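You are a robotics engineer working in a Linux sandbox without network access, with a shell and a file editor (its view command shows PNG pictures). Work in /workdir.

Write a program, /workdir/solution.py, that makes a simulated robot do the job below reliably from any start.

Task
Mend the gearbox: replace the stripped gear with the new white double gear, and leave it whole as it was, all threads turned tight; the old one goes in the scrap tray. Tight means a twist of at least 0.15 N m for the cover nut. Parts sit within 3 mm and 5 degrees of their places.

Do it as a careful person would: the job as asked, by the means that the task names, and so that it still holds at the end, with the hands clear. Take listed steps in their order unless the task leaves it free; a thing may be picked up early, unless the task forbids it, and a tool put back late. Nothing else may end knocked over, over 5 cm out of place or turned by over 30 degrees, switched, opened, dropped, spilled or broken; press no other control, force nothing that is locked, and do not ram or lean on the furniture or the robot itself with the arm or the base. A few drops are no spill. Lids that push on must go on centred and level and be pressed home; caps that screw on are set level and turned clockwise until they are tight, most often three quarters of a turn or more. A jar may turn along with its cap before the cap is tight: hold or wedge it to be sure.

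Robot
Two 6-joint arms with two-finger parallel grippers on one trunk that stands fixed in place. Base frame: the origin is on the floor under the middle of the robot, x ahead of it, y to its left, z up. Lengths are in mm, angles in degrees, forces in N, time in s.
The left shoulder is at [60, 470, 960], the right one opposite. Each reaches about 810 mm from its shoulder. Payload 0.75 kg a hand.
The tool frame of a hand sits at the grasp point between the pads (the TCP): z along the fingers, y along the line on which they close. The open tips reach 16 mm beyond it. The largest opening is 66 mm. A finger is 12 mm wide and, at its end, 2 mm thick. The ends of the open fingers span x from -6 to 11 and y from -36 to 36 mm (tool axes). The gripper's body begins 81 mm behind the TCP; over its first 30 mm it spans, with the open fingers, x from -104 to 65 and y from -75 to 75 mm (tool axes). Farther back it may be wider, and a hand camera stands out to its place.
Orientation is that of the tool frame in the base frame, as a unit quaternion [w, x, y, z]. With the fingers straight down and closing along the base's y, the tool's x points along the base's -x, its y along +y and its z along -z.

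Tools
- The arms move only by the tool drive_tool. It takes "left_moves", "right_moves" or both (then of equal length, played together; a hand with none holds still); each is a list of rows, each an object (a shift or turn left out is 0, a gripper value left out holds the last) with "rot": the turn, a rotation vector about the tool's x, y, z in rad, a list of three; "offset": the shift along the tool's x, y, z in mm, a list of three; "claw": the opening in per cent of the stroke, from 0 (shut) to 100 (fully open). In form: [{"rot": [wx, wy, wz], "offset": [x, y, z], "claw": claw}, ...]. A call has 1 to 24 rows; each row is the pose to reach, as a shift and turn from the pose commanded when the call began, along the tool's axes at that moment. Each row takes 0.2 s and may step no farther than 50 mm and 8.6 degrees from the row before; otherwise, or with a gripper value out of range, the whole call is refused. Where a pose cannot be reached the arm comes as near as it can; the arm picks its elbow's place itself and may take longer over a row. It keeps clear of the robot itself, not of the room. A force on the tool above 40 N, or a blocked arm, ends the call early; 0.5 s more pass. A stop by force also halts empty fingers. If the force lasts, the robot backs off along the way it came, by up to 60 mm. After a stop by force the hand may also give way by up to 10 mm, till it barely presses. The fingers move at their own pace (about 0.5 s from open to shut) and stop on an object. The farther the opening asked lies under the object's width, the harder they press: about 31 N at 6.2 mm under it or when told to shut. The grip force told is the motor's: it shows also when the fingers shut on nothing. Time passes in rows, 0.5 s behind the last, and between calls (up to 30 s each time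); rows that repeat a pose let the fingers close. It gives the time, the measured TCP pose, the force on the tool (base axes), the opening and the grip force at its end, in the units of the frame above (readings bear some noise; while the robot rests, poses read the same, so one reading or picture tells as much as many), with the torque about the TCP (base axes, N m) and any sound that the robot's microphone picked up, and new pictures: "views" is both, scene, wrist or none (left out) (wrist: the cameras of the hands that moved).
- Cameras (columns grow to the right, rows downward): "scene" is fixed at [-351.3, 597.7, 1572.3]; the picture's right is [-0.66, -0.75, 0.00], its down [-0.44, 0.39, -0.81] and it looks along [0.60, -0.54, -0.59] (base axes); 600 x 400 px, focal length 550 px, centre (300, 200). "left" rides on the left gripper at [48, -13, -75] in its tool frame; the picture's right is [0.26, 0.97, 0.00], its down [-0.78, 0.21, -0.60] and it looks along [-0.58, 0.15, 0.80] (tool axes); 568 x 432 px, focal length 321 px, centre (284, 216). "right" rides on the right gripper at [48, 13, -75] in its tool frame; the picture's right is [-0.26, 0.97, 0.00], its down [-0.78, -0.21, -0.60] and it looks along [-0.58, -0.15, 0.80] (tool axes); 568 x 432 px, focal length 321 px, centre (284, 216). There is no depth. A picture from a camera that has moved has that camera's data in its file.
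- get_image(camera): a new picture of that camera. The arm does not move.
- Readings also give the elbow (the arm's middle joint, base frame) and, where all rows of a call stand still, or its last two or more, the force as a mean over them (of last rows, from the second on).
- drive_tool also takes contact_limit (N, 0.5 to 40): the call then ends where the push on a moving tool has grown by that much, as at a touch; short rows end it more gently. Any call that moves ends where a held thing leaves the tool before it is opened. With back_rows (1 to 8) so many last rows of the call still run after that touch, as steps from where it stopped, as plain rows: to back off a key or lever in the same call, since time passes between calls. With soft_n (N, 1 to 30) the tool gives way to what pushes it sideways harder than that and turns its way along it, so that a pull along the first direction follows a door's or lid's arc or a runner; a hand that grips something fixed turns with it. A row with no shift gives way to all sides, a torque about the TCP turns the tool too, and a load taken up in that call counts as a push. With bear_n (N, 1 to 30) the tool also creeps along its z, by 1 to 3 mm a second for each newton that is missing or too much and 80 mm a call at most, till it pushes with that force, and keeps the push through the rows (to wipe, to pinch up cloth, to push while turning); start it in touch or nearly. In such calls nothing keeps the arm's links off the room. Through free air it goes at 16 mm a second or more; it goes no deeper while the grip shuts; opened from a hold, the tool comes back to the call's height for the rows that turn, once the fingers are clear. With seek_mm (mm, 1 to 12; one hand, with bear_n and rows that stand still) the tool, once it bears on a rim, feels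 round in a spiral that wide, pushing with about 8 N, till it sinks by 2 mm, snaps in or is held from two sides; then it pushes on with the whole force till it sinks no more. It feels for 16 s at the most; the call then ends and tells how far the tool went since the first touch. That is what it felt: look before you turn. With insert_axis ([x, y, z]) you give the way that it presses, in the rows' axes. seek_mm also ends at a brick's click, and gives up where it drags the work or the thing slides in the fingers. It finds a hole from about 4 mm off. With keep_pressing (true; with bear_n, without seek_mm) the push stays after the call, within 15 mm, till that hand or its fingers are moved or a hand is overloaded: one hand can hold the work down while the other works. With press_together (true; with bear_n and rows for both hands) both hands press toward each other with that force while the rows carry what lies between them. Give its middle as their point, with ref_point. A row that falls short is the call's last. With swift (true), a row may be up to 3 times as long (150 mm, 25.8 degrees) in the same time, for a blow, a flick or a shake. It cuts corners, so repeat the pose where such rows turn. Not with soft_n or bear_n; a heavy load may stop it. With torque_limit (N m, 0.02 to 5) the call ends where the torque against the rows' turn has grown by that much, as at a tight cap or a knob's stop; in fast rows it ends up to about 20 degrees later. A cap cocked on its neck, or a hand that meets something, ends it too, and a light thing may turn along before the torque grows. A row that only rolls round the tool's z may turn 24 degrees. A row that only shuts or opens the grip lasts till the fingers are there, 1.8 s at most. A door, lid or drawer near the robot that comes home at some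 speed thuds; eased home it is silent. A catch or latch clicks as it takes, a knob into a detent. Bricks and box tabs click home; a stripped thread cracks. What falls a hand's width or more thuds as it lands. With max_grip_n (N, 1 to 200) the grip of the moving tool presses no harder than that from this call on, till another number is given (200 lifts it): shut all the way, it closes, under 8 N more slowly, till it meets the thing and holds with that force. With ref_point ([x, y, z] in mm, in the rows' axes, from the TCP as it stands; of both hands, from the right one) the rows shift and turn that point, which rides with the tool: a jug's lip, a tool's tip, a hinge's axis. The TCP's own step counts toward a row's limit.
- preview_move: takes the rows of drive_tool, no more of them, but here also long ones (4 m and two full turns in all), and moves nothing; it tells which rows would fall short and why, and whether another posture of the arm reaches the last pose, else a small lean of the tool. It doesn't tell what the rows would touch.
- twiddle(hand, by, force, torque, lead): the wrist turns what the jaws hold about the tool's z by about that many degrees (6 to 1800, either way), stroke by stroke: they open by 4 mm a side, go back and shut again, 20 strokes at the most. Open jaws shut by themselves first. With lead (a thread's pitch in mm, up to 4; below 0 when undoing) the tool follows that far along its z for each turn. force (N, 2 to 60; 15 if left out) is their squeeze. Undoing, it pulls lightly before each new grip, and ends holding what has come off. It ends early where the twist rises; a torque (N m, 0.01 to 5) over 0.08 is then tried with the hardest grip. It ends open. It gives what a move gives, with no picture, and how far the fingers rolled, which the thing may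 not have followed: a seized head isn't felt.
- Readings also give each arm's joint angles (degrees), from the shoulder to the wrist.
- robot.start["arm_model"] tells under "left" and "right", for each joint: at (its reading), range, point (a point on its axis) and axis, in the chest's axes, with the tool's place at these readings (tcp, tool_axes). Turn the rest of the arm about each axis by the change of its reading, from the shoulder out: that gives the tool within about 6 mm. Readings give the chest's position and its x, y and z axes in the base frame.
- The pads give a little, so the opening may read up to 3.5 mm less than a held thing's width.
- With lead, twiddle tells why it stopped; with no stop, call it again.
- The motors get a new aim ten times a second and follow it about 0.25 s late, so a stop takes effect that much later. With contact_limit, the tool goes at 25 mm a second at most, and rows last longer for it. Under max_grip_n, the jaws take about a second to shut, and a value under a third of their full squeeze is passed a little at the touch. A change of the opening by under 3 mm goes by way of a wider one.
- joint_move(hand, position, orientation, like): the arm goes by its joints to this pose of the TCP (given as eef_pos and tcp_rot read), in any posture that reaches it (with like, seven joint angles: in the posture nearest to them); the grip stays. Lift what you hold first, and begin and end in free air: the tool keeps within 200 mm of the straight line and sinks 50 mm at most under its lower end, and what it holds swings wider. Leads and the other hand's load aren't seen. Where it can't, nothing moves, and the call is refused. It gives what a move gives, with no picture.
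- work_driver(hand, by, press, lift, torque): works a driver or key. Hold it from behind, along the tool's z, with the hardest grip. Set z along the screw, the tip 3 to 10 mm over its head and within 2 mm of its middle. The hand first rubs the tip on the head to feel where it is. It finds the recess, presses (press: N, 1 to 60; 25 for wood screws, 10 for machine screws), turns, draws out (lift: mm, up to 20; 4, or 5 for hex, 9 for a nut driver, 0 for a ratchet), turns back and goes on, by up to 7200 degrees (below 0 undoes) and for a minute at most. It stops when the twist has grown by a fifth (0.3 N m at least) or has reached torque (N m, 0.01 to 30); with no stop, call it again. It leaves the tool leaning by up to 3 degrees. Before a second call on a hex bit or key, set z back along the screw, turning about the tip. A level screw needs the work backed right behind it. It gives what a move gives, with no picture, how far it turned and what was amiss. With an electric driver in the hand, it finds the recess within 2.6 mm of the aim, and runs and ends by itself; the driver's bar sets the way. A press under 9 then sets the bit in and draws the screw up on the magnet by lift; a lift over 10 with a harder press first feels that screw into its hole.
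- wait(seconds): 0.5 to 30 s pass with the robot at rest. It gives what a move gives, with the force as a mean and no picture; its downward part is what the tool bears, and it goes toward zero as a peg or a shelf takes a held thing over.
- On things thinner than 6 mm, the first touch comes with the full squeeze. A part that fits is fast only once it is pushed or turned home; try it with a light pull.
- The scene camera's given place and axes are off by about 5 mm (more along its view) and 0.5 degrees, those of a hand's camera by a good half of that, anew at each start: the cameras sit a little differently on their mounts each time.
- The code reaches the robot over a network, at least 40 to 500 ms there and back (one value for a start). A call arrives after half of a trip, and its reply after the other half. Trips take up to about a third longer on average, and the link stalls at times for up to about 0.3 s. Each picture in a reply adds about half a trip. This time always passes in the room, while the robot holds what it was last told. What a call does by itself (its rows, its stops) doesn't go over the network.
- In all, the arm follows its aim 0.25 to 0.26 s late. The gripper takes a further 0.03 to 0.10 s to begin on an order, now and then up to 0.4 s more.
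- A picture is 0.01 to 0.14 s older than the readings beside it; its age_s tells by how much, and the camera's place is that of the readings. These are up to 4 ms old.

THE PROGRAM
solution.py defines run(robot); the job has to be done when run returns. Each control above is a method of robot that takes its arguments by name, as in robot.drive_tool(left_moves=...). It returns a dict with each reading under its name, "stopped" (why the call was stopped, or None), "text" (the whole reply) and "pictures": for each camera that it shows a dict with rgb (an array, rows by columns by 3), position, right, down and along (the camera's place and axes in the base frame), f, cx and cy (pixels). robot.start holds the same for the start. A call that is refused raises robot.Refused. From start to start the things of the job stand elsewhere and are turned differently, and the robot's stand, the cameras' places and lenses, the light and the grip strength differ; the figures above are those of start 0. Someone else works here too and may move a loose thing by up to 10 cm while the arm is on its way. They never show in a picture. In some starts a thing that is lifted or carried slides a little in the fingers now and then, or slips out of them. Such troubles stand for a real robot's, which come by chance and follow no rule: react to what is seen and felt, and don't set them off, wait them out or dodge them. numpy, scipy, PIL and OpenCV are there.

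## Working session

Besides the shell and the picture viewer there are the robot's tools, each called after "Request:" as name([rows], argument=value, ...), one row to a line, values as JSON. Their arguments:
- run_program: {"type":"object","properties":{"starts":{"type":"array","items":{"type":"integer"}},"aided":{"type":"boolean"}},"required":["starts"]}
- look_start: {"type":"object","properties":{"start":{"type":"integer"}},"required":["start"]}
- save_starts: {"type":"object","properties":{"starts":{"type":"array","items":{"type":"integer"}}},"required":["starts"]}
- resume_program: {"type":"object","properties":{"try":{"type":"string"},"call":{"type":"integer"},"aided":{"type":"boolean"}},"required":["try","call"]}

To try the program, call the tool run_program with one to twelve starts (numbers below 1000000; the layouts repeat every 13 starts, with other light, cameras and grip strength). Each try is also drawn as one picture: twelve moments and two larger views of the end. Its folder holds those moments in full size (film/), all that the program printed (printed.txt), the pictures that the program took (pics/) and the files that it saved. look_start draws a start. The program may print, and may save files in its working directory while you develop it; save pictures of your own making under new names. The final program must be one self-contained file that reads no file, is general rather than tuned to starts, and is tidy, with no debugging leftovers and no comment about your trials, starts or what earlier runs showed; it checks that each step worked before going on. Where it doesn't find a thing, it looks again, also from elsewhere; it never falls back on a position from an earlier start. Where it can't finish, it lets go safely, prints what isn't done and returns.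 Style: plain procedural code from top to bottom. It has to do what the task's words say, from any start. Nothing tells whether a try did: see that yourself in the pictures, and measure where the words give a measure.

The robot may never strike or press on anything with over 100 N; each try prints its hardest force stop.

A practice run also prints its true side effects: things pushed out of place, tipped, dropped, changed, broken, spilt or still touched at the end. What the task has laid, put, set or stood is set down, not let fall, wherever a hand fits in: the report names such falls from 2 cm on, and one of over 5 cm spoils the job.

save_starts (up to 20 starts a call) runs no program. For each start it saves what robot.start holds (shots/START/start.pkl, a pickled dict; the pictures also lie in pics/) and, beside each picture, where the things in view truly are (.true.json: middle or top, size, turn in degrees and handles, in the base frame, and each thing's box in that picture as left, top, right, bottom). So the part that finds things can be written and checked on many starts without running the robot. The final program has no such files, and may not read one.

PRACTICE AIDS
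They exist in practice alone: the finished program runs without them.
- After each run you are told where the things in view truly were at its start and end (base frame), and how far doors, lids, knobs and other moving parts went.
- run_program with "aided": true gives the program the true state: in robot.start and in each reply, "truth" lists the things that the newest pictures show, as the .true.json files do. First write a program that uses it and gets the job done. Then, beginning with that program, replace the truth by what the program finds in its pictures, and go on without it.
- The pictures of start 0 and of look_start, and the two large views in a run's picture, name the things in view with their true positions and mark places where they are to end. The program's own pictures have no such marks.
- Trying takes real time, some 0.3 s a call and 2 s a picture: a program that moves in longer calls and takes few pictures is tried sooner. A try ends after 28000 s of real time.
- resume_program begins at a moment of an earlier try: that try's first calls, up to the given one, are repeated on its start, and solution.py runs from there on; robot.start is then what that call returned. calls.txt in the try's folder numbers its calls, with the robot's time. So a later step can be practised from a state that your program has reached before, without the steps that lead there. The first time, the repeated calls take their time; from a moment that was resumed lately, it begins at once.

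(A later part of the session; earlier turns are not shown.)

```bash
cd /workdir; cat dev/see.py; cat dev/trace.py; cat dev/tr.sh
```

```text
# ---------------------------------------------------------------- keeping track of things
# A spread is the doubt about a pose: sideways and in height (mm), in tilt and in turn (degrees).

NEAR, FAR, LOOSE = (2.0, 1.2, 0.15, 1.2), (5, 2.5, 0.15, 3), (3, 5, 2.5, 2)


def place_view(hand, view):
    if hand:
        view["tool"] = corrected(hand, view["read"])
        view["pose"] = view["tool"] @ STATE[hand]["mount"]
    return view


def look(hand):
    """A picture from a hand with the fingers and what they hold masked. It also shows how that sits in the hand."""
    arm = STATE[hand]
    view = make_view(STATE["robot"].get_image(camera=hand)["pictures"][hand])
    view["read"] = view["pose"] @ inv(arm["told mount"])
    place_view(hand, view)
    for finger in (1, -1):
        hide(view, apply(view["tool"], finger_points(width(hand), finger)))
    name = arm["holds"]
    if name:
        for spread in ((1.5, 0.7, 0.4 if kind(name) == "nut" else 1.0, 0.7), (3, 3, 4, 2)):
            T, share = fit_thing(view, name, view["tool"] @ arm["grip"], spread)
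            if share > 0.6:
                arm["grip"] = inv(view["tool"]) @ T
                break
        hide_part(view, name, view["tool"] @ arm["grip"])
    return view


def look_at_scene():
    return make_view(STATE["robot"].get_image(camera="scene")["pictures"]["scene"])


def record(name, T, view):
    """Notes where a thing stands. As its height is known, a gross error in depth is taken out along the view."""
    level = PLATE if name == "gearbox" else TABLE
    z = np.clip(T[2, 3], level - 6, level + 6)
    ray = T[:3, 3] - view["pose"][:3, 3]
    STATE["where"][name] = upright(frame(ray * (z - T[2, 3]) / ray[2]) @ T, z)


def sight(hand, name, spread=NEAR, view=None):
    """Looks at a thing that should be in view and tells whether it was."""
    view, known = view or look(hand), STATE["where"][name]
    T, share = fit_thing(view, name, known, spread)
    if share < 0.6 and spread == NEAR:
        T, share = best([(T, share), fit_thing(view, name, known, FAR)])
    if share < 0.65 and name != "gearbox":
        found = locate(view, name, known[:3, 3], 120, 0.65)
        T, share = (found[1], 1.0) if found else (T, share)
    if share > 0.5:
        record(name, T, view)
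    return share > 0.5


def viewpoint(hand, P, far):
    """A pose that has the place in view from that far, to one side of whatever the hand holds."""
    pad = (48 - 0.3 * far, -0.42 * far * side(hand) * bool(STATE[hand]["holds"]), 0.95 * far - 75)
    for tilt in range(0, 41, 5):
        T = tool_pose(np.maximum(P[:3, 3], [270, -999, 0]), bearing(hand, P), tilt, pad)
        if stretch(hand, T) < REACH - 10:
            break
    return T


def view_from_above(hand, P, far):
    make_room_for(hand)
    travel(hand, viewpoint(hand, P, far), None if STATE[hand]["holds"] else 100)
    return look(hand)


def search(hand, name):
    """Looks for a thing that is not where it was, from above that place and from around it."""
    last = STATE["where"][name]
    for x, y, within in ((0, 0, 190), (-70, 0, 190), (90, 0, 190), (0, 140, 190), (0, -140, 190), (-70, 0, 500)):
        view = view_from_above(hand, shift(x, y) @ last, 300)
        found = locate(view, name, last[:3, 3], within)
        if not found and kind(name) != "nut":
            view = look_at_scene()
            found = locate(view, name, last[:3, 3], within)
        if found:
            return record(name, found[1], view)
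    raise Failed(f"the {name} is nowhere to be seen")


def check(hand, name, view=None):
    """Looks at a thing that the hand has just left."""
    if not sight(hand, name, FAR, view):
        search(hand, name)


def visit(hand, name):
    """Takes a good look at a thing from above, following it if it has gone elsewhere."""
    for _ in range(3):
        known = STATE["where"][name]
        if not sight(hand, name, FAR, view_from_above(hand, known, 270)):
            search(hand, name)
        elif apart(known, STATE["where"][name]) < 35:
            return
    raise Failed(f"there is no good view of the {name}")


def expect(hand, name, spread=NEAR):
    """Like sight, but if someone has moved the thing, it is searched for and the step has to begin anew."""
    known = STATE["where"][name]
    in_view = sight(hand, name, spread)
    if not in_view:
        lift(hand, 30)
        search(hand, name)
    moved = apart(known, STATE["where"][name])
    if name == "gearbox" and moved > 20:
        STATE["home"] = upright(STATE["where"][name] @ inv(known) @ STATE["home"], PLATE)
    if not in_view or moved > (45 if spread == FAR else 8):
        raise Failed(f"the {name} is not where it was")


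def calibrate(hand):
    """The gearbox stands level at a known height, so close views of it tell how the arm's readings are off."""
    arm, leans = STATE[hand], []
    for far in (200, 165, 190, 230, 175, 210, 160, 180):
        box = STATE["where"]["gearbox"]
        view = view_from_above(hand, shift(z=35) @ box, far)
        found = locate(view, "gearbox", box[:3, 3], 120, 0.55, 2.5)
        if not found:
            search(hand, "gearbox")
            continue
        guesses = [found[1] @ frame(R=turn([tilt, 0, 0])) for tilt in np.radians([-3.5, 0, 3.5])]
        T = best(fit_thing(view, "gearbox", guess, LOOSE) for guess in guesses)[0]
        lean = np.cross(T[:3, 2], [0, 0, 1])
        leans.append(arm["lean"] + apply(spin(-bearing(hand, view["tool"])), lean))
        agreeing = [other for other in leans if np.degrees(np.linalg.norm(other - leans[-1])) < 0.5 + 0.2 * len(leans)]
        arm["lean"] = np.mean(agreeing, 0)
        if len(agreeing) > 0.5 * max(2, len(leans)):
            T = about(view["tool"][:3, 3], turn(lean)) @ T
            place = box if apart(box, T) < 25 else T
            arm["offset"] = np.r_[place[:2, 3], PLATE] - T[:3, 3]
            STATE["where"]["gearbox"] = upright(frame(arm["offset"]) @ T, PLATE)
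            return
    raise Failed(f"the {hand} hand's pictures of the gearbox do not agree")


def find_on_table(name, tilt=0.5):
    """Searches the survey's pictures. The scene camera's place for a thing sets the frame for the arms."""
    found = [(locate(place_view(hand, view), name, (450, 0), 420, tilt=tilt if hand else 0.5), hand, view)
             for hand, view in STATE["views"]]
    found = sorted(((*item, hand, view) for item, hand, view in found if item), key=lambda item: -item[0])
    for _, T, _, view in sorted(found, key=lambda item: name == "gearbox" and item[2] is not None):
        if apart(T, found[0][1]) < 60:
            record(name, T, view)
            return True
    return False


def survey():
    """Finds the gearbox, the new gear and the tray, and keeps the pictures as a map of the table."""
    for x, y in ((280, 200), (380, 120), (300, 330)):
        for hand in sorted(HANDS, key=lambda h: tool(h)[1, 3] * side(h)):
            for tilt in (20, 0):
                follow(hand, [aim_for(hand, tool_pose([x, side(hand) * y, 1040], 0, tilt))], claw=100)
                STATE["views"].append((hand, look(hand)))
            retire(hand)
        STATE["views"].append((None, look_at_scene()))
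        if "gearbox" not in STATE["where"]:
            if not find_on_table("gearbox", 2.0):
                continue
            for hand in HANDS[::-1]:
                calibrate(hand)
            STATE["home"] = STATE["where"]["gearbox"]
        if all([name in STATE["where"] or find_on_table(name) for name in ("white gear", "tray")]):
            return
        for hand in HANDS:
            retire(hand)
    raise Failed("could not find the gearbox, the white gear and the tray")


# ---------------------------------------------------------------- room on the table

MAP_X, MAP_Y, CELL = np.arange(120.0, 700, 4), np.arange(-640.0, 640, 4), 4.0


def footprint(name):
    half = {"gearbox": (88, 36), "tray": (50, 60), "cover": (88, 22)}.get(name)
    if half:
        return grid(np.linspace(-half[0], half[0], 9), np.linspace(-half[1], half[1], 3))
    return ring(0, 11 if kind(name) == "nut" else 28, 12)


def cells(P, points):
    return np.rint((points @ P[:2, :2].T + P[:2, 3] - [MAP_X[0], MAP_Y[0]]) / CELL).astype(np.int32)


def leads(view):
    """Marks the thin dark or red lines that run over the wood."""
    patch = np.ones((7, 7), np.uint8)
    darker = cv2.morphologyEx(np.log(view["rgb"][..., 1] + 12), cv2.MORPH_BLACKHAT, patch)
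    on_wood = cv2.morphologyEx(colour_map(view, "wood"), cv2.MORPH_CLOSE, patch)
    lines = (darker > 0.2) & (cv2.erode(on_wood, patch) > 0.4)
    return cv2.dilate(lines.astype(np.uint8), patch[:3, :3])


def bare_wood():
    bare, crossed = np.zeros((2, len(MAP_X), len(MAP_Y)), np.uint8)
    for hand, view in STATE["views"]:
        wood, seen = from_above(place_view(hand, view), colour_map(view, "wood"), MAP_X, MAP_Y, TABLE)
        bare |= cv2.erode(((wood > 0.4) & seen).astype(np.uint8), np.ones((3, 3), np.uint8))
        if hand:
            crossed |= (from_above(view, leads(view), MAP_X, MAP_Y, TABLE)[0] > 0.3) & seen
    return cv2.morphologyEx(bare, cv2.MORPH_CLOSE, np.ones((2, 2), np.uint8)) & (1 - crossed)


def table_top(wood):
    """The hull of the bare wood, less a border that may be the table's side."""
    top = np.zeros_like(wood)
    wide = cv2.morphologyEx(wood, cv2.MORPH_OPEN, np.ones((7, 7), np.uint8))
    cv2.fillConvexPoly(top, cv2.convexHull(cv2.findNonZero(wide)), 1)
    return cv2.erode(top, cv2.getStructuringElement(cv2.MORPH_ELLIPSE, (9, 9)))


def clearance(free, ignored):
    """For each cell, the distance to the nearest one that is not free or lies under a known thing."""
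    free = free.copy()
    for name, P in list(STATE["where"].items()) + STATE["blocked"]:
        if name != ignored:
            cv2.fillConvexPoly(free, cv2.convexHull(cells(P, footprint(name))[:, ::-1].copy()), 0)
    return CELL * cv2.distanceTransform(np.pad(free, 1), cv2.DIST_L2, 5)[1:-1, 1:-1]


def room_at(room, P, points):
    i, j = np.clip(cells(P, points), 0, np.array(room.shape) - 1).T
    return room[i, j].min()


# ---- dev tracing
import pickle, copy, re
np.set_printoptions(precision=1, suppress=True, linewidth=220)
LOG = []
SHOWN = ('gearbox frame', 'cover nut', 'gearbox cover', 'blue gear', 'stripped gear', 'white double gear', 'scrap tray', 'pinion')
def say(*a):
    with open('trace.txt', 'a') as f: print(*a, file=f)
def snapshot(): return copy.deepcopy({k: v for k, v in STATE.items() if k not in ('robot', 'last_fit', 'reply', 'views', 'map')})
class Tracer:
    def __init__(s, robot): s.r = robot; s.start = robot.start; s.Refused = robot.Refused; s.n = 0; s.truth = robot.start.get('truth')
    def __getattr__(s, name):
        def call(**kw):
            r = getattr(s.r, name)(**kw); s.n += 1
            if r.get('truth'): s.truth = r['truth']
            LOG.append((s.n, name, kw, r, snapshot(), STATE.get('reply') if name == 'get_image' else None))
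            return r
        return call
def dump():
    with open('log.pkl', 'wb') as f: pickle.dump((STATE['robot'].start, LOG), f)
_send = send
def send(hand, rows, **options):
    why = _send(hand, rows, **options); r = STATE['reply']; T = read_pose(r, hand); e = unstep(T @ inv(STATE[hand]['aim']))
    extra = [l for l in r['text'].split('\n') if not l.startswith(('time_s', 'left_', 'right_', 'chest', 'pictures', 'stopped')) and 'joints allow' not in l]
    import sys
    fr = sys._getframe(1); names = []
    while fr and len(names) < 3:
        if fr.f_code.co_name not in ('follow', 'descend'): names.append(fr.f_code.co_name)
        fr = fr.f_back
    say('%3d t=%.0f %s %s' % (STATE['robot'].n, r['time_s'], hand[0], '<'.join(names[:2])), tool(hand)[:3, 3], 'off', T[:3, 3] - STATE[hand]['aim'][:3, 3], 'F', r[hand + '_wrist_force'], r[hand + '_torque'][2], 'w', r[hand + '_width'], r[hand + '_grasp_force'], 'roll', roll(hand), (why or '').replace('; the commanded pose is now the measured one', ''), extra or '')
    return why
def things(name): return [t for t in STATE['robot'].truth or [] if t['name'] == name and 'centre' in t]
def seen(*names):
    say('      truth', '; '.join('%s %d %d %d y%d t%d' % (t['name'][-5:], *t['centre'], t['yaw'], t['tilt']) for t in STATE['robot'].truth or [] if t['name'] in (names or SHOWN) and 'centre' in t))
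TN = {'gearbox': 'gearbox frame', 'white gear': 'white double gear', 'cover': 'gearbox cover', 'tray': 'scrap tray', 'left nut': 'cover nut', 'right nut': 'cover nut'}
def near_truth(name, P, tag):
    ts = sorted(things(TN.get(name, name)), key=lambda t: np.hypot(*(np.array(t['centre'][:2]) - P[:2, 3])))
    return ' '.join('%s(%d %d %d y%d t%d)' % (tag, *t['centre'], t['yaw'], t['tilt']) for t in ts[:1])
def _wrap_sight():
    global record, fit_thing, run, attempt, print, calibrate, new_grip, settle
    _record, _fit, _run, _attempt, _print, _calibrate, _settle = record, fit_thing, run, attempt, print, calibrate, settle
    def fit_thing(view, name, T, spread):
        r = _fit(view, name, T, spread); STATE.setdefault('shares', []).append('%s %.2f' % (name[:2], r[1]))
        import sys
        if sys._getframe(1).f_code.co_name in ('new_grip', 'take_off') or sys._getframe(3).f_code.co_name == 'calibrate' and spread == LOOSE:
            d = inv(T) @ r[0]
            say('    #%d' % STATE['robot'].n, sys._getframe(1).f_code.co_name, name, 'd', d[:3, 3], 'tilt', np.degrees(np.cross([0, 0, 1], r[0][:3, 2]))[:2], 'in tool', (inv(view['tool']) @ r[0])[:3, 3], 'slack %.1f' % STATE['slack'].get(name, 0), STATE.pop('shares', [])[-2:], near_truth(name, T, 'T'), near_truth('gearbox', T, 'B') if name != 'gearbox' else '')
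        return r
    def record(name, T, view):
        _record(name, T, view); P = STATE['where'][name]; held = ''
        for hand in HANDS:
            n = STATE[hand]['holds']
            if n:
                H = held_pose(hand); held = 'grip %s' % STATE[hand]['grip'][:3, 3]
                if name == 'gearbox':
                    rel = inv(seat(n, SEATS[n][1])) @ H; held += ' rel %s tilt %s' % (rel[:3, 3], np.degrees(np.cross([0, 0, 1], rel[:3, 2]))[:2]) + (' yaw %.1f' % heading(rel) if n == 'cover' else '')
                held += ' ' + near_truth(n, H, 'H')
        say('    #%d' % STATE['robot'].n, name, P[:3, 3], '%.1f' % heading(P), STATE.pop('shares', [])[-2:], near_truth(name, P, 'T'), held)
    def calibrate(hand):
        _calibrate(hand); say('  calibrated', hand, np.degrees(STATE[hand]['lean']), STATE[hand]['offset'])
    def settle(hand, goal, *a):
        before = goal[:3, 3] - tool(hand)[:3, 3]; n = STATE['robot'].n; r = _settle(hand, goal, *a)
        if STATE['robot'].n > n: say('      settled', r, before, '->', goal[:3, 3] - tool(hand)[:3, 3], 'slant %.1f swing %.1f' % (np.degrees(np.linalg.norm(np.cross(goal[:3, 2], tool(hand)[:3, 2]))), wrap(facing(goal) - facing(tool(hand)))))
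        return r
    global recover
    _recover = recover
    def recover(hand):
        say('----- recover', STATE[hand]['lost'][0], STATE[hand]['lost'][1][:3, 3])
        try: _recover(hand)
        finally: say('      fitted', sorted(STATE['fitted']), STATE['slack'], STATE.get('shares')); seen()
    def attempt(action, *a):
        say('=====', action.__name__, *a); r = _attempt(action, *a); seen(); return r
    def print(*a, **k):
        if not k: say('!!!!!', *a, STATE.pop('shares', [])[-6:])
        _print(*a, **k)
    def run(robot):
        try: _run(Tracer(robot))
        finally: dump()
_wrap_sight()
#!/bin/sh
# tr.sh run from to : compact trace
sed -n "$2,$3p" /workdir/runs/$1/trace.txt | sed -e 's/  */ /g' -e 's/\[ /[/g' -e 's/ \]/]/g' -e "s/ (the readings are from after the stop)//" -e "s/the commanded pose is now the measured one//" -e "s/'//g" | sed -e "s/,* *\[*stops so far[^]]*\]//" | cut -c1-${4:-230}
```

```bash
cd /workdir; for s in 57 60 61 64 66 51 62; do echo "#### $s"; grep -n '!!!!!\|=====' runs/020_start$s/trace.txt | cut -c1-170 | head -40; done
```

```text
#### 57
33:===== remove left nut
88:===== remove right nut
152:===== remove cover
176:===== remove blue gear
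196:===== scrap stripped gear
220:===== refit white gear
252:===== refit blue gear
279:===== refit cover
317:===== refit right nut
417:===== refit left nut
449:!!!!! Once more: the left arm could not go on: stopped in row 5 (left hand): the arm was blocked; the commanded pose is now the measured one []
454:!!!!! Once more: the gearbox is not where it was []
473:!!!!! Once more: the left nut slipped out of the hand []
484:!!!!! Once more: the left nut is nowhere to be seen ['le 0.21', 'le 0.27', 'le 0.33', 'le 0.40', 'le 0.49', 'le 0.28']
495:!!!!! Stopped: the left nut is nowhere to be seen ['le 0.20', 'le 0.26', 'le 0.45', 'le 0.35', 'le 0.31', 'le 0.26']
496:!!!!! Not done: refit left nut; slide_back []
497:===== withdraw left
500:===== withdraw right
#### 60
29:===== remove left nut
92:===== remove right nut
149:===== remove cover
168:===== remove blue gear
187:===== scrap stripped gear
211:===== refit white gear
247:===== refit blue gear
276:===== refit cover
314:===== refit right nut
420:===== refit left nut
456:!!!!! Once more: the left arm could not go on: stopped in row 6 (left hand): the arm was blocked; the commanded pose is now the measured one []
461:!!!!! Once more: the left arm could not go on: stopped in row 7 (left hand): the arm was blocked; the commanded pose is now the measured one ['ge 0.17', 'ge 0.20', 'g
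467:!!!!! Once more: the left arm could not go on: stopped in row 8 (left hand): the arm was blocked; the commanded pose is now the measured one ['ge 0.09', 'ge 0.18', 'g
469:!!!!! Once more: the left arm could not go on: stopped in row 4 (left hand): the force on the tool passed its limit at 40 N (the readings are from after the stop); th
471:!!!!! Stopped: the left arm could not go on: stopped in row 5 (left hand): the force on the tool passed its limit at 40 N (the readings are from after the stop); the 
472:!!!!! Not done: refit left nut; slide_back []
473:===== withdraw left
475:!!!!! Once more: the left arm could not go on: stopped in row 5 (left hand): the force on the tool passed its limit at 40 N (the readings are from after the stop); th
477:!!!!! Once more: the left arm could not go on: stopped in row 5 (left hand): the arm was blocked; the commanded pose is now the measured one []
479:!!!!! Once more: the left arm could not go on: stopped in row 5 (left hand): the arm was blocked; the commanded pose is now the measured one []
481:!!!!! Once more: the left arm could not go on: stopped in row 5 (left hand): the arm was blocked; the commanded pose is now the measured one []
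483:!!!!! The left hand is not clear: the left arm could not go on: stopped in row 5 (left hand): the arm was blocked; the commanded pose is now the measured one []
484:===== withdraw right
#### 61
37:===== remove left nut
125:===== remove right nut
233:===== remove cover
253:===== remove blue gear
272:===== scrap stripped gear
295:===== refit white gear
328:===== refit blue gear
356:===== refit cover
388:===== refit right nut
417:!!!!! Once more: the left arm could not go on: stopped in row 22 (left hand): the force on the tool passed its limit at 49 N (the readings are from after the stop); t
419:!!!!! Once more: the right nut slipped out of the hand ['ri 0.31', 'ri 0.38', 'ge 0.24']
431:!!!!! Once more: the right nut is nowhere to be seen ['ri 0.38', 'ri 0.18', 'ri 0.44', 'ri 0.53', 'ri 0.40', 'ri 0.34']
443:!!!!! Once more: the right nut is nowhere to be seen ['ri 0.30', 'ri 0.17', 'ri 0.45', 'ri 0.61', 'ri 0.30', 'ri 0.43']
455:!!!!! Stopped: the right nut is nowhere to be seen ['ri 0.32', 'ri 0.42', 'ri 0.49', 'ri 0.45', 'ri 0.33', 'ri 0.42']
456:!!!!! Not done: refit right nut; refit left nut; slide_back []
457:===== withdraw left
460:===== withdraw right
#### 64
33:===== remove left nut
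116:===== remove right nut
190:===== remove cover
215:===== remove blue gear
236:===== scrap stripped gear
263:===== refit white gear
301:===== refit blue gear
331:===== refit cover
366:===== refit right nut
467:===== refit left nut
498:!!!!! Once more: the left arm could not go on: stopped in row 21 (left hand): the force on the tool passed its limit at 60 N (the readings are from after the stop); t
503:!!!!! Once more: the left arm could not go on: stopped in row 6 (left hand): the arm was blocked (hand on something outside); the commanded pose is now the measured o
508:!!!!! Once more: the left arm could not go on: stopped in row 5 (left hand): the arm was blocked (hand on something outside); the commanded pose is now the measured o
513:!!!!! Once more: the left arm could not go on: stopped in row 6 (left hand): the arm was blocked; the commanded pose is now the measured one ['ge 0.41', 'ge 0.33', 'g
518:!!!!! Stopped: the left arm could not go on: stopped in row 6 (left hand): the arm was blocked; the commanded pose is now the measured one ['ge 0.41', 'ge 0.36', 'ge 
519:!!!!! Not done: refit left nut; slide_back []
520:===== withdraw left
522:!!!!! Once more: the left arm could not go on: stopped in row 9 (left hand): the force on the tool passed its limit at 40 N (the readings are from after the stop); th
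523:!!!!! Once more: the left nut slipped out of the hand []
534:!!!!! Once more: the left nut is nowhere to be seen ['le 0.15', 'le 0.31', 'le 0.37', 'le 0.47', 'le 0.25', 'le 0.30']
545:!!!!! Once more: the left nut is nowhere to be seen ['le 0.16', 'le 0.22', 'le 0.34', 'le 0.44', 'le 0.25', 'le 0.39']
556:!!!!! The left hand is not clear: the left nut is nowhere to be seen ['le 0.00', 'le 0.22', 'le 0.35', 'le 0.49', 'le 0.25', 'le 0.41']
557:===== withdraw right
568:!!!!! Once more: the left nut is nowhere to be seen ['le 0.14', 'le 0.24', 'le 0.32', 'le 0.48', 'le 0.25', 'le 0.27']
579:!!!!! Once more: the left nut is nowhere to be seen ['le 0.19', 'le 0.20', 'le 0.37', 'le 0.45', 'le 0.25', 'le 0.24']
590:!!!!! Once more: the left nut is nowhere to be seen ['le 0.15', 'le 0.22', 'le 0.36', 'le 0.46', 'le 0.25', 'le 0.34']
601:!!!!! Once more: the left nut is nowhere to be seen ['le 0.16', 'le 0.24', 'le 0.38', 'le 0.47', 'le 0.25', 'le 0.28']
612:!!!!! The right hand is not clear: the left nut is nowhere to be seen ['le 0.16', 'le 0.28', 'le 0.51', 'le 0.37', 'le 0.25', 'le 0.30']
#### 66
29:===== remove left nut
89:===== remove right nut
155:===== remove cover
177:===== remove blue gear
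201:===== scrap stripped gear
228:===== refit white gear
232:!!!!! Once more: the white gear is not where it was []
267:===== refit blue gear
306:===== refit cover
338:===== refit right nut
392:!!!!! Once more: the right nut did not go on []
489:===== refit left nut
521:!!!!! Once more: the left arm could not go on: stopped in row 5 (left hand): the arm was blocked; the commanded pose is now the measured one []
522:!!!!! Once more: the left nut slipped out of the hand []
534:!!!!! Once more: the left nut is nowhere to be seen ['le 0.16', 'le 0.20', 'le 0.42', 'le 0.38', 'le 0.39', 'le 0.29']
546:!!!!! Once more: the left nut is nowhere to be seen ['le 0.19', 'le 0.19', 'le 0.38', 'le 0.35', 'le 0.42', 'le 0.30']
558:!!!!! Stopped: the left nut is nowhere to be seen ['le 0.19', 'le 0.20', 'le 0.36', 'le 0.35', 'le 0.50', 'le 0.27']
559:!!!!! Not done: refit left nut; slide_back []
560:===== withdraw left
563:===== withdraw right
#### 51
33:===== remove left nut
109:===== remove right nut
203:===== remove cover
223:===== remove blue gear
244:===== scrap stripped gear
269:===== refit white gear
308:===== refit blue gear
357:===== refit cover
393:===== refit right nut
509:===== refit left nut
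566:!!!!! Once more: the left nut did not go on []
601:!!!!! Once more: the left nut did not go on []
701:===== slide_back
725:===== withdraw left
728:===== withdraw right
#### 62
29:===== remove left nut
83:===== remove right nut
147:===== remove cover
170:===== remove blue gear
189:===== scrap stripped gear
218:===== refit white gear
253:===== refit blue gear
297:===== refit cover
347:===== refit right nut
442:===== refit left nut
474:!!!!! Once more: the left nut did not go on []
564:===== slide_back
566:===== withdraw left
569:===== withdraw right
```

```bash
cd /workdir; for p in "57 430 452" "60 436 458" "61 402 419" "64 482 500" "66 505 523"; do set -- $p; echo "#### $1"; dev/tr.sh 020_start$1 $2 $3 250; done
```

```text
#### 57
386 t=624 l lower<come_down [439.4 78.8 859.7] off [1.5 -2.4 13.] F [1.4, -2.3, 1.8] -0.03 w 20.6 24.8 roll -21.8 
 #387 gearbox [408.6 8.6 765.6] -111.3 [le 0.79, ge 0.86] T(402 5 769 y-113 t0) grip [1.6 0.2 18.3] rel [-0.9 1.6 31.3] tilt [0. 0.2] H(434 76 848 y-103 t0)
388 t=625 l lower<come_down [439.1 79.5 841.4] off [3.1 -1.5 13.] F [1.9, -1.5, 2.8] 0.0 w 20.6 24.8 roll -21.9 
389 t=626 l relax<come_down [437.8 79.7 838.7] off [-0.3 0.8 -1.9] F [5.8, -5.6, 0.0] 0.04 w 20.6 24.8 roll -22.0 
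 #390 gearbox [408.4 8.6 765.8] -111.3 [le 0.79, ge 0.89] T(402 5 769 y-113 t0) grip [1.6 0.2 18.3] rel [-1.3 -0. 10.1] tilt [0.2 0.2] H(432 76 827 y-103 t0)
391 t=629 l lift<lower [436.1 80.6 862.2] off [-3.8 3.6 -15.5] F [0.1, 0.1, -3.1] 0.02 w 20.6 25.3 roll -22.0 
392 t=630 l lower<settle [435.7 77.9 840.4] off [1.3 -2.1 11.9] F [2.4, -0.7, 2.5] -0.01 w 20.6 25.6 roll -21.4 
393 t=631 l relax<settle [435.2 77.5 840.4] off [-1.2 -0.4 -0.4] F [2.4, -2.2, 1.1] 0.02 w 20.6 24.9 roll -21.6 
394 t=632 l nudge<settle [437.1 77.9 839.7] off [-1.5 -1.1 -1.1] F [5.3, -5.3, -0.2] 0.0 w 20.6 25.2 roll -21.7 
 settled True [-0.4 -1.1 2.9] -> [0.3 0.7 1.9] slant 0.5 swing -0.0
395 t=633 l start_thread<put_on [437.3 78.5 839.2] off [0.9 -2.7 11.3] F [1.2, -1.0, 2.3] -0.02 w 20.6 24.9 roll -21.8 
396 t=634 l start_thread<put_on [437.3 78.7 834.4] off [0.9 -2.5 12.2] F [1.1, 0.2, 2.5] 0.02 w 20.6 25.2 roll -21.8 
397 t=636 l press<start_thread [437.3 78.7 834.3] off [1.2 -2.9 14.] F [-5.3, 7.9, 3.4] -0.02 w 20.6 25.0 roll -21.8 
 #398 gearbox [408.2 8.9 765.6] -111.2 [le 0.80, ge 0.88] T(402 5 769 y-113 t0) grip [1.6 0.2 18.3] rel [0.1 0.4 5.9] tilt [0.4 0.4] H(432 75 823 y-103 t0)
399 t=641 l start_thread<put_on [434.2 79.5 833.2] off [0.9 -3.1 12.9] F [-0.7, 0.2, 12.5] 0.07 w 20.6 25.0 roll 127.8 
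 #400 gearbox [409.1 10.1 764.9] -111.2 [le 0.82, ge 0.87] T(402 5 769 y-113 t0) grip [1.6 0.4 17.4] rel [2.1 0.7 6.5] tilt [2.4 -1.] H(432 75 823 y107 t0)
401 t=643 l lift<put_on [427. 83.8 836.9] off [-10.9 6.1 -38.7] F [0.1, -2.2, -15.4] -0.01 w 20.6 25.0 roll 128.1 
 #402 gearbox [405.7 14.1 764.5] -108.5 [le 0.78, ge 0.81] T(399 10 771 y-110 t1) grip [1.6 0.3 17.5] rel [2.8 -0.3 10.5] tilt [0.3 0.2] H(425 80 826 y108 t1)
403 t=646 l travel<park [408. 109.3 837.7] off [0. 0. 0.] F [-3.7, 5.2, -4.1] -0.02 w 21.1 25.1 roll 110.1 stopped in row 5 (left hand): the arm was blocked
!!!!! Once more: the left arm could not go on: stopped in row 5 (left hand): the arm was blocked;  []
404 t=651 l travel<come_down [433.2 89.6 874.1] off [3.5 2.1 4.6] F [2.0, -2.2, 2.3] -0.03 w 20.7 25.6 roll -28.6
406 t=654 l lift<expect [432.2 87. 906.3] off [-0.3 2.4 -20.] F [-0.8, 1.5, -4.5] -0.01 w 20.7 25.1 roll -28.6
407 t=656 l travel<view_from_above [467.2 135.4 952.] off [0.9 -0.6 -13.4] F [8.2, -7.3, 1.9] 0.03 w 20.7 24.8 roll 13.3
#### 60
398 t=626 l relax<come_down [409.1 34. 841.3] off [-3.6 0.8 -9.] F [-0.5, -0.8, -1.0] 0.01 w 20.6 33.1 roll -57.4 
 #399 gearbox [431.5 -38.8 765.8] -69.6 [le 0.87, ge 0.84] T(425 -38 769 y-74 t0) grip [4.1 0. 19.] rel [-0.7 0.6 11.9] tilt [-0.3 0.1] H(405 36 828 y-44 t1)
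400 t=627 l nudge<settle [408.9 34.1 840.5] off [-3.3 1.7 -9.9] F [4.8, -6.4, 0.4] 0.0 w 20.6 33.0 roll -57.3 
401 t=628 l nudge<settle [408.9 34.2 840.5] off [-3.1 2.8 -9.9] F [-3.7, 3.4, -0.3] -0.01 w 20.6 33.0 roll -57.3 
402 t=630 l nudge<settle [408.8 32.7 839.4] off [-2.9 2.4 -11.1] F [3.6, -4.2, 0.2] 0.0 w 20.6 32.5 roll -57.3 
403 t=631 l lift<lower [408.1 32.9 861.5] off [-5. 4.4 -26.] F [0.0, -0.2, -3.1] 0.0 w 20.6 33.0 roll -57.4 
404 t=633 l lower<settle [409.8 34.7 843.] off [-0.6 -0.7 5.5] F [0.6, -1.7, 2.2] -0.03 w 20.6 33.4 roll -57.4 
405 t=634 l relax<settle [409.5 35.1 842.1] off [-2.6 1.7 -8.] F [-2.8, 2.7, -1.3] 0.01 w 20.6 33.3 roll -57.4 
406 t=635 l nudge<settle [409.4 34.7 842.2] off [-1.9 3.3 -8.] F [0.8, -1.4, -0.3] -0.02 w 20.6 32.6 roll -57.4 
407 t=636 l nudge<settle [407.9 32.4 841.] off [-2.6 2.6 -9.3] F [2.5, -3.8, -0.3] 0.0 w 20.6 33.4 roll -57.3 
 settled True [-0.5 -0.9 1.1] -> [0.7 0.7 1.4] slant 0.9 swing -0.2
408 t=637 l start_thread<put_on [407.7 32.3 838.] off [-0.8 0.1 2.5] F [-3.2, 4.6, -0.1] 0.02 w 20.6 32.8 roll -57.3 
409 t=638 l start_thread<put_on [407.7 32.5 836.8] off [-0.8 0.3 4.9] F [-0.5, 0.9, 7.1] 0.01 w 20.6 33.1 roll -57.1 
410 t=639 l press<start_thread [407.7 32.5 836.7] off [-0.4 -0.2 7.7] F [1.7, -0.5, 13.5] -0.05 w 20.6 32.8 roll -57.1 
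 #411 gearbox [431.3 -38.7 765.9] -69.5 [le 0.83, ge 0.80] T(425 -38 769 y-74 t0) grip [4.2 0. 19.] rel [0.5 -1.2 7.4] tilt [-0.9 -0.4] H(404 35 823 y-43 t0)
412 t=644 l start_thread<put_on [399.6 30.1 833.4] off [-1.4 1. 4.4] F [-0.4, -0.9, 13.0] 0.12 w 20.4 33.1 roll 86.6 
 #413 gearbox [431.7 -40.2 766.5] -69.2 [le 0.64, ge 0.87] T(425 -38 769 y-74 t0) grip [4.1 0.1 18.5] rel [-2.7 1.2 4.6] tilt [8. 1.2] H(404 35 823 y168 t0)
414 t=647 l lift<put_on [396.5 32.5 844.4] off [-8.1 7.8 -40.3] F [-2.3, 1.5, -15.1] 0.01 w 20.6 33.0 roll 87.3 
 #415 gearbox [428.7 -33.8 766.6] -68.9 [le 0.67, ge 0.75] T(422 -32 775 y-73 t4) grip [4.1 0.2 18.6] rel [0.6 -0. 15.4] tilt [7.2 2.5] H(401 37 834 y169 t4)
416 t=649 l travel<park [372.6 64. 838.3] off [0. 0. 0.] F [-10.4, 13.9, -0.3] 0.08 w 21.0 32.6 roll 68.3 stopped in row 6 (left hand): the arm was blocked
!!!!! Once more: the left arm could not go on: stopped in row 6 (left hand): the arm was blocked;  []
417 t=654 l travel<come_down [398.7 22.6 918.6] off [-7.1 -15.7 39.5] F [-5.9, -3.6, 33.2] -0.22 w 20.6 33.2 roll -56.3
419 t=658 l lift<expect [408.1 35. 940.5] off [-1.3 1.1 -31.] F [-5.0, 6.5, -17.2] -0.02 w 20.6 33.0 roll -57.1
#### 61
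363 t=527 l lower<come_down [382.8 35.4 841.9] off [3.4 -1.8 15.7] F [2.8, -2.4, 3.2] 0.0 w 20.5 30.6 roll -55.6 
364 t=528 l relax<come_down [382. 35.4 840.7] off [1. 0.6 2.3] F [4.7, -5.5, 0.3] -0.01 w 20.5 30.9 roll -55.9 
 #365 gearbox [380.7 112.8 763.9] -90.5 [ri 0.80, ge 0.89] T(366 93 769 y-91 t0) grip [2.5 0.2 19.7] rel [1.2 -0.5 12.7] tilt [0.2 0.1] H(364 15 829 y-47 t1)
366 t=529 l nudge<settle [381.9 35.8 840.6] off [0.3 -0.2 2.1] F [3.8, -5.5, 0.0] 0.02 w 20.5 30.9 roll -55.9 
367 t=530 l nudge<settle [382.4 37.3 840.8] off [0.2 0.6 2.3] F [-0.9, 1.4, -1.0] 0.01 w 20.5 31.3 roll -55.9 
 settled True [0.5 1.2 0.3] -> [0.1 -0.7 0.2] slant 0.7 swing -0.0
368 t=531 l start_thread<put_on [382.6 37.7 839.9] off [2.2 -1.6 14.8] F [0.3, -0.9, 2.1] -0.03 w 20.5 30.7 roll -55.9 
369 t=532 l start_thread<put_on [382.7 37.1 834.8] off [2.3 -2.2 16.6] F [1.5, -1.0, 7.9] 0.01 w 20.5 31.1 roll -55.9 
370 t=533 l press<start_thread [382.8 37.1 834.7] off [2.6 -2.5 17.8] F [4.8, -6.6, 14.3] 0.0 w 20.5 31.2 roll -56.0 
 #371 gearbox [380.6 112.6 764.1] -90.6 [ri 0.79, ge 0.87] T(366 93 769 y-91 t0) grip [2.4 0.2 19.8] rel [-0.9 0.6 6.3] tilt [0.4 0.5] H(365 17 823 y-47 t0)
372 t=538 l start_thread<put_on [376.5 36.5 831.] off [0.9 -2.7 14.1] F [-1.4, 0.8, 10.1] 0.04 w 21.2 30.6 roll 95.1 
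 #373 gearbox [379.1 113.3 763.] -91.3 [ri 0.75, ge 0.60] T(366 93 769 y-91 t0) grip [2.8 -0.8 18.4] rel [1.3 1.9 5.2] tilt [0.3 -0.1] H(365 17 823 y165 t0)
374 t=540 l lift<put_on [373.9 43.4 841.3] off [-5.2 9.2 -29.3] F [-0.1, 0.3, -11.6] 0.0 w 20.5 30.8 roll 95.6 
 #375 gearbox [378.6 115.5 770.5] -93.1 [ri 0.68, ge 0.51] T(364 96 774 y-92 t4) grip [3.2 -1.3 18.4] rel [-4.3 1.8 7.8] tilt [-0.6 0.7] H(362 24 832 y164 t4)
376 t=546 l travel<park [423.9 313.5 828.5] off [0. 0. 0.] F [-3.2, 2.4, -3.2] -0.05 w 20.5 30.9 roll -15.6 stopped in row 22 (left hand): the force on the tool passed its limit at 49 N
!!!!! Once more: the left arm could not go on: stopped in row 22 (left hand): the force on the tool passed its limit at 49 N;  []
377 t=550 l travel<come_down [379. 35.1 903.5] off [5.6 -4.9 30.7] F [3.2, -8.0, 26.2] -0.03 w 13.7 30.9 roll -55.2
!!!!! Once more: the right nut slipped out of the hand [ri 0.31, ri 0.38, ge 0.24]
#### 64
434 t=765 l lower<come_down [364.2 130.3 842.5] off [0.6 -1.7 9.5] F [0.9, -0.4, 2.8] 0.03 w 20.4 28.0 roll -48.8 
435 t=766 l relax<come_down [364.2 130.2 840.6] off [-1.3 0.2 -2.7] F [3.5, -2.1, -0.2] 0.02 w 20.4 27.6 roll -48.8 
 #436 gearbox [375.2 56.2 765.7] -80.6 [le 0.91, ge 0.76] T(376 63 769 y-84 t0) grip [2.3 0.3 19.4] rel [0.6 -0.8 10.9] tilt [-0. 0.2] H(366 137 830 y-45 t2)
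437 t=768 l nudge<settle [364.2 130.2 840.7] off [-2. -0.6 -2.6] F [3.9, -3.6, -1.2] 0.02 w 20.4 27.8 roll -48.8 
438 t=770 l nudge<settle [365.9 132.1 840.7] off [-1. 0.4 -2.6] F [1.6, -1.6, -1.4] 0.01 w 20.4 27.8 roll -49.2 
439 t=771 l nudge<settle [365.1 131.5 840.6] off [-0.8 0.9 -2.7] F [2.1, -1.5, -1.9] 0.01 w 20.4 28.3 roll -49.2 
 settled True [0.7 0.8 2.1] -> [-0.2 -0.5 2.1] slant 0.7 swing -0.0
440 t=772 l start_thread<put_on [364.6 131.2 840.2] off [1. -1.8 9.] F [1.0, -0.6, 2.0] -0.02 w 20.4 28.8 roll -49.2 
441 t=774 l start_thread<put_on [364.9 130.8 835.1] off [1.3 -2.2 9.5] F [-0.2, 0.1, 7.0] 0.02 w 20.4 28.2 roll -49.2 
442 t=775 l press<start_thread [365. 130.8 835.] off [1.7 -2.6 10.9] F [-0.8, -0.5, 9.3] 0.0 w 20.4 28.1 roll -49.2 
 #443 gearbox [375.7 56.5 765.9] -80.6 [le 0.91, ge 0.76] T(376 63 769 y-84 t0) grip [2.3 0.3 19.4] rel [0.4 -0.4 5.1] tilt [0.3 0.3] H(366 137 825 y-45 t2)
444 t=780 l start_thread<put_on [360. 132.8 829.] off [0.6 -0. 4.9] F [0.3, -0.5, 10.0] 0.03 w 20.7 27.3 roll 97.0 
 #445 gearbox [374.5 59.5 763.3] -80.7 [le 0.60, ge 0.83] T(374 63 769 y-84 t0) grip [2.2 0.5 17.9] rel [2. 1.7 3.6] tilt [7. -3.2] H(366 139 823 y164 t0)
446 t=783 l lift<put_on [353.4 137. 843.2] off [-9.5 7.9 -28.8] F [1.5, -2.3, -16.3] 0.06 w 21.1 27.5 roll 97.9 
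 #447 gearbox [369.6 67.2 762.6] -78.4 [le 0.77, ge 0.74] T(371 73 776 y-82 t5) grip [2.4 -0.8 17.] rel [3.6 1.6 19.3] tilt [-0.3 3.] H(360 144 836 y165 t5)
448 t=789 l travel<park [306.2 310.3 859.5] off [0. 0. 0.] F [-2.2, 0.7, -1.0] -0.04 w 19.7 27.9 roll -6.0 stopped in row 21 (left hand): the force on the tool passed its limit at 60 N
!!!!! Once more: the left arm could not go on: stopped in row 21 (left hand): the force on the tool passed its limit at 60 N;  []
449 t=792 l travel<come_down [359.2 130. 890.4] off [1.9 -12.7 20.9] F [2.5, -13.2, 17.9] 0.06 w 18.4 27.6 roll -58.5
451 t=796 l lift<expect [358.6 144.3 902.8] off [-2.6 5.7 -31.] F [-1.4, 0.9, -15.2] 0.03 w 18.4 27.8 roll -58.5
#### 66
 #460 gearbox [334.4 22.8 764.8] -69.5 [le 0.82, ge 0.78] T(331 22 769 y-69 t0) grip [4.4 0.2 18.8] rel [-0.8 0.9 30.7] tilt [0.4 -0.3] H(304 94 849 y-44 t1)
461 t=764 l lower<come_down [311. 94.9 840.8] off [3. -2.6 10.8] F [0.9, -1.2, 1.7] 0.0 w 20.6 32.7 roll -58.7 
462 t=765 l relax<come_down [311. 95. 840.5] off [1.5 -0.2 0.4] F [-0.6, 0.8, -0.5] 0.04 w 20.6 34.0 roll -58.7 
 #463 gearbox [334.2 22.9 766.1] -69.4 [le 0.83, ge 0.79] T(331 22 769 y-69 t0) grip [4.3 0.2 18.8] rel [-1.1 -0.3 11.] tilt [-0.1 0.2] H(302 94 831 y-44 t1)
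464 t=767 l nudge<settle [311.1 94.8 840.7] off [0.9 0.4 0.5] F [-3.3, 3.2, -0.4] 0.02 w 20.6 32.6 roll -58.7 
465 t=768 l nudge<settle [311.3 94.3 841.] off [0.6 0.6 0.8] F [-1.1, 0.8, 0.3] 0.0 w 20.6 33.6 roll -58.7 
 settled True [0.6 -0.8 2.] -> [0.3 -0.1 1.5] slant 0.0 swing -0.1
466 t=769 l start_thread<put_on [311.3 93.9 838.9] off [2.1 -2.1 8.7] F [-2.0, 2.2, 1.8] 0.02 w 20.6 32.8 roll -58.7 
467 t=771 l start_thread<put_on [311.9 93.3 834.7] off [2.7 -2.7 8.9] F [-0.8, 0.6, 2.4] -0.01 w 20.6 32.7 roll -58.7 
468 t=772 l press<start_thread [312. 93.9 832.9] off [3.3 -3. 10.6] F [-1.5, 2.1, 3.0] -0.04 w 20.6 33.4 roll -58.7 
 #469 gearbox [334.4 22.1 767.6] -69.4 [le 0.86, ge 0.84] T(331 22 769 y-69 t0) grip [4.4 0.3 18.8] rel [-0.5 0.4 2.] tilt [-0.1 0.1] H(304 93 823 y-44 t0)
470 t=777 l start_thread<put_on [303.1 90.7 831.4] off [2.2 -3.9 9.1] F [0.9, -2.0, 11.9] 0.04 w 20.4 33.5 roll 86.3 
 #471 gearbox [335.3 20.1 763.8] -69.5 [le 0.76, ge 0.88] T(331 22 769 y-69 t0) grip [4.5 0.1 18.4] rel [-2.8 -0.1 4.9] tilt [3.2 1.3] H(304 93 823 y169 t0)
472 t=780 l lift<put_on [301. 94.9 843.5] off [-3. 5.2 -28.3] F [1.0, -2.7, -16.7] -0.03 w 20.4 33.2 roll 86.8 
 #473 gearbox [330.9 28.5 763.5] -69.3 [le 0.82, ge 0.74] T(327 30 775 y-69 t4) grip [4.4 0.3 18.8] rel [1.4 0.7 17.1] tilt [2.6 3.3] H(301 97 834 y169 t4)
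474 t=783 l travel<park [292.8 125.4 848.4] off [0. 0. 0.] F [-0.6, -0.3, -5.9] -0.04 w 21.0 32.6 roll 69.6 stopped in row 5 (left hand): the arm was blocked
!!!!! Once more: the left arm could not go on: stopped in row 5 (left hand): the arm was blocked;  []
!!!!! Once more: the left nut slipped out of the hand []
----- recover left nut [301.9 100.8 720.]
```

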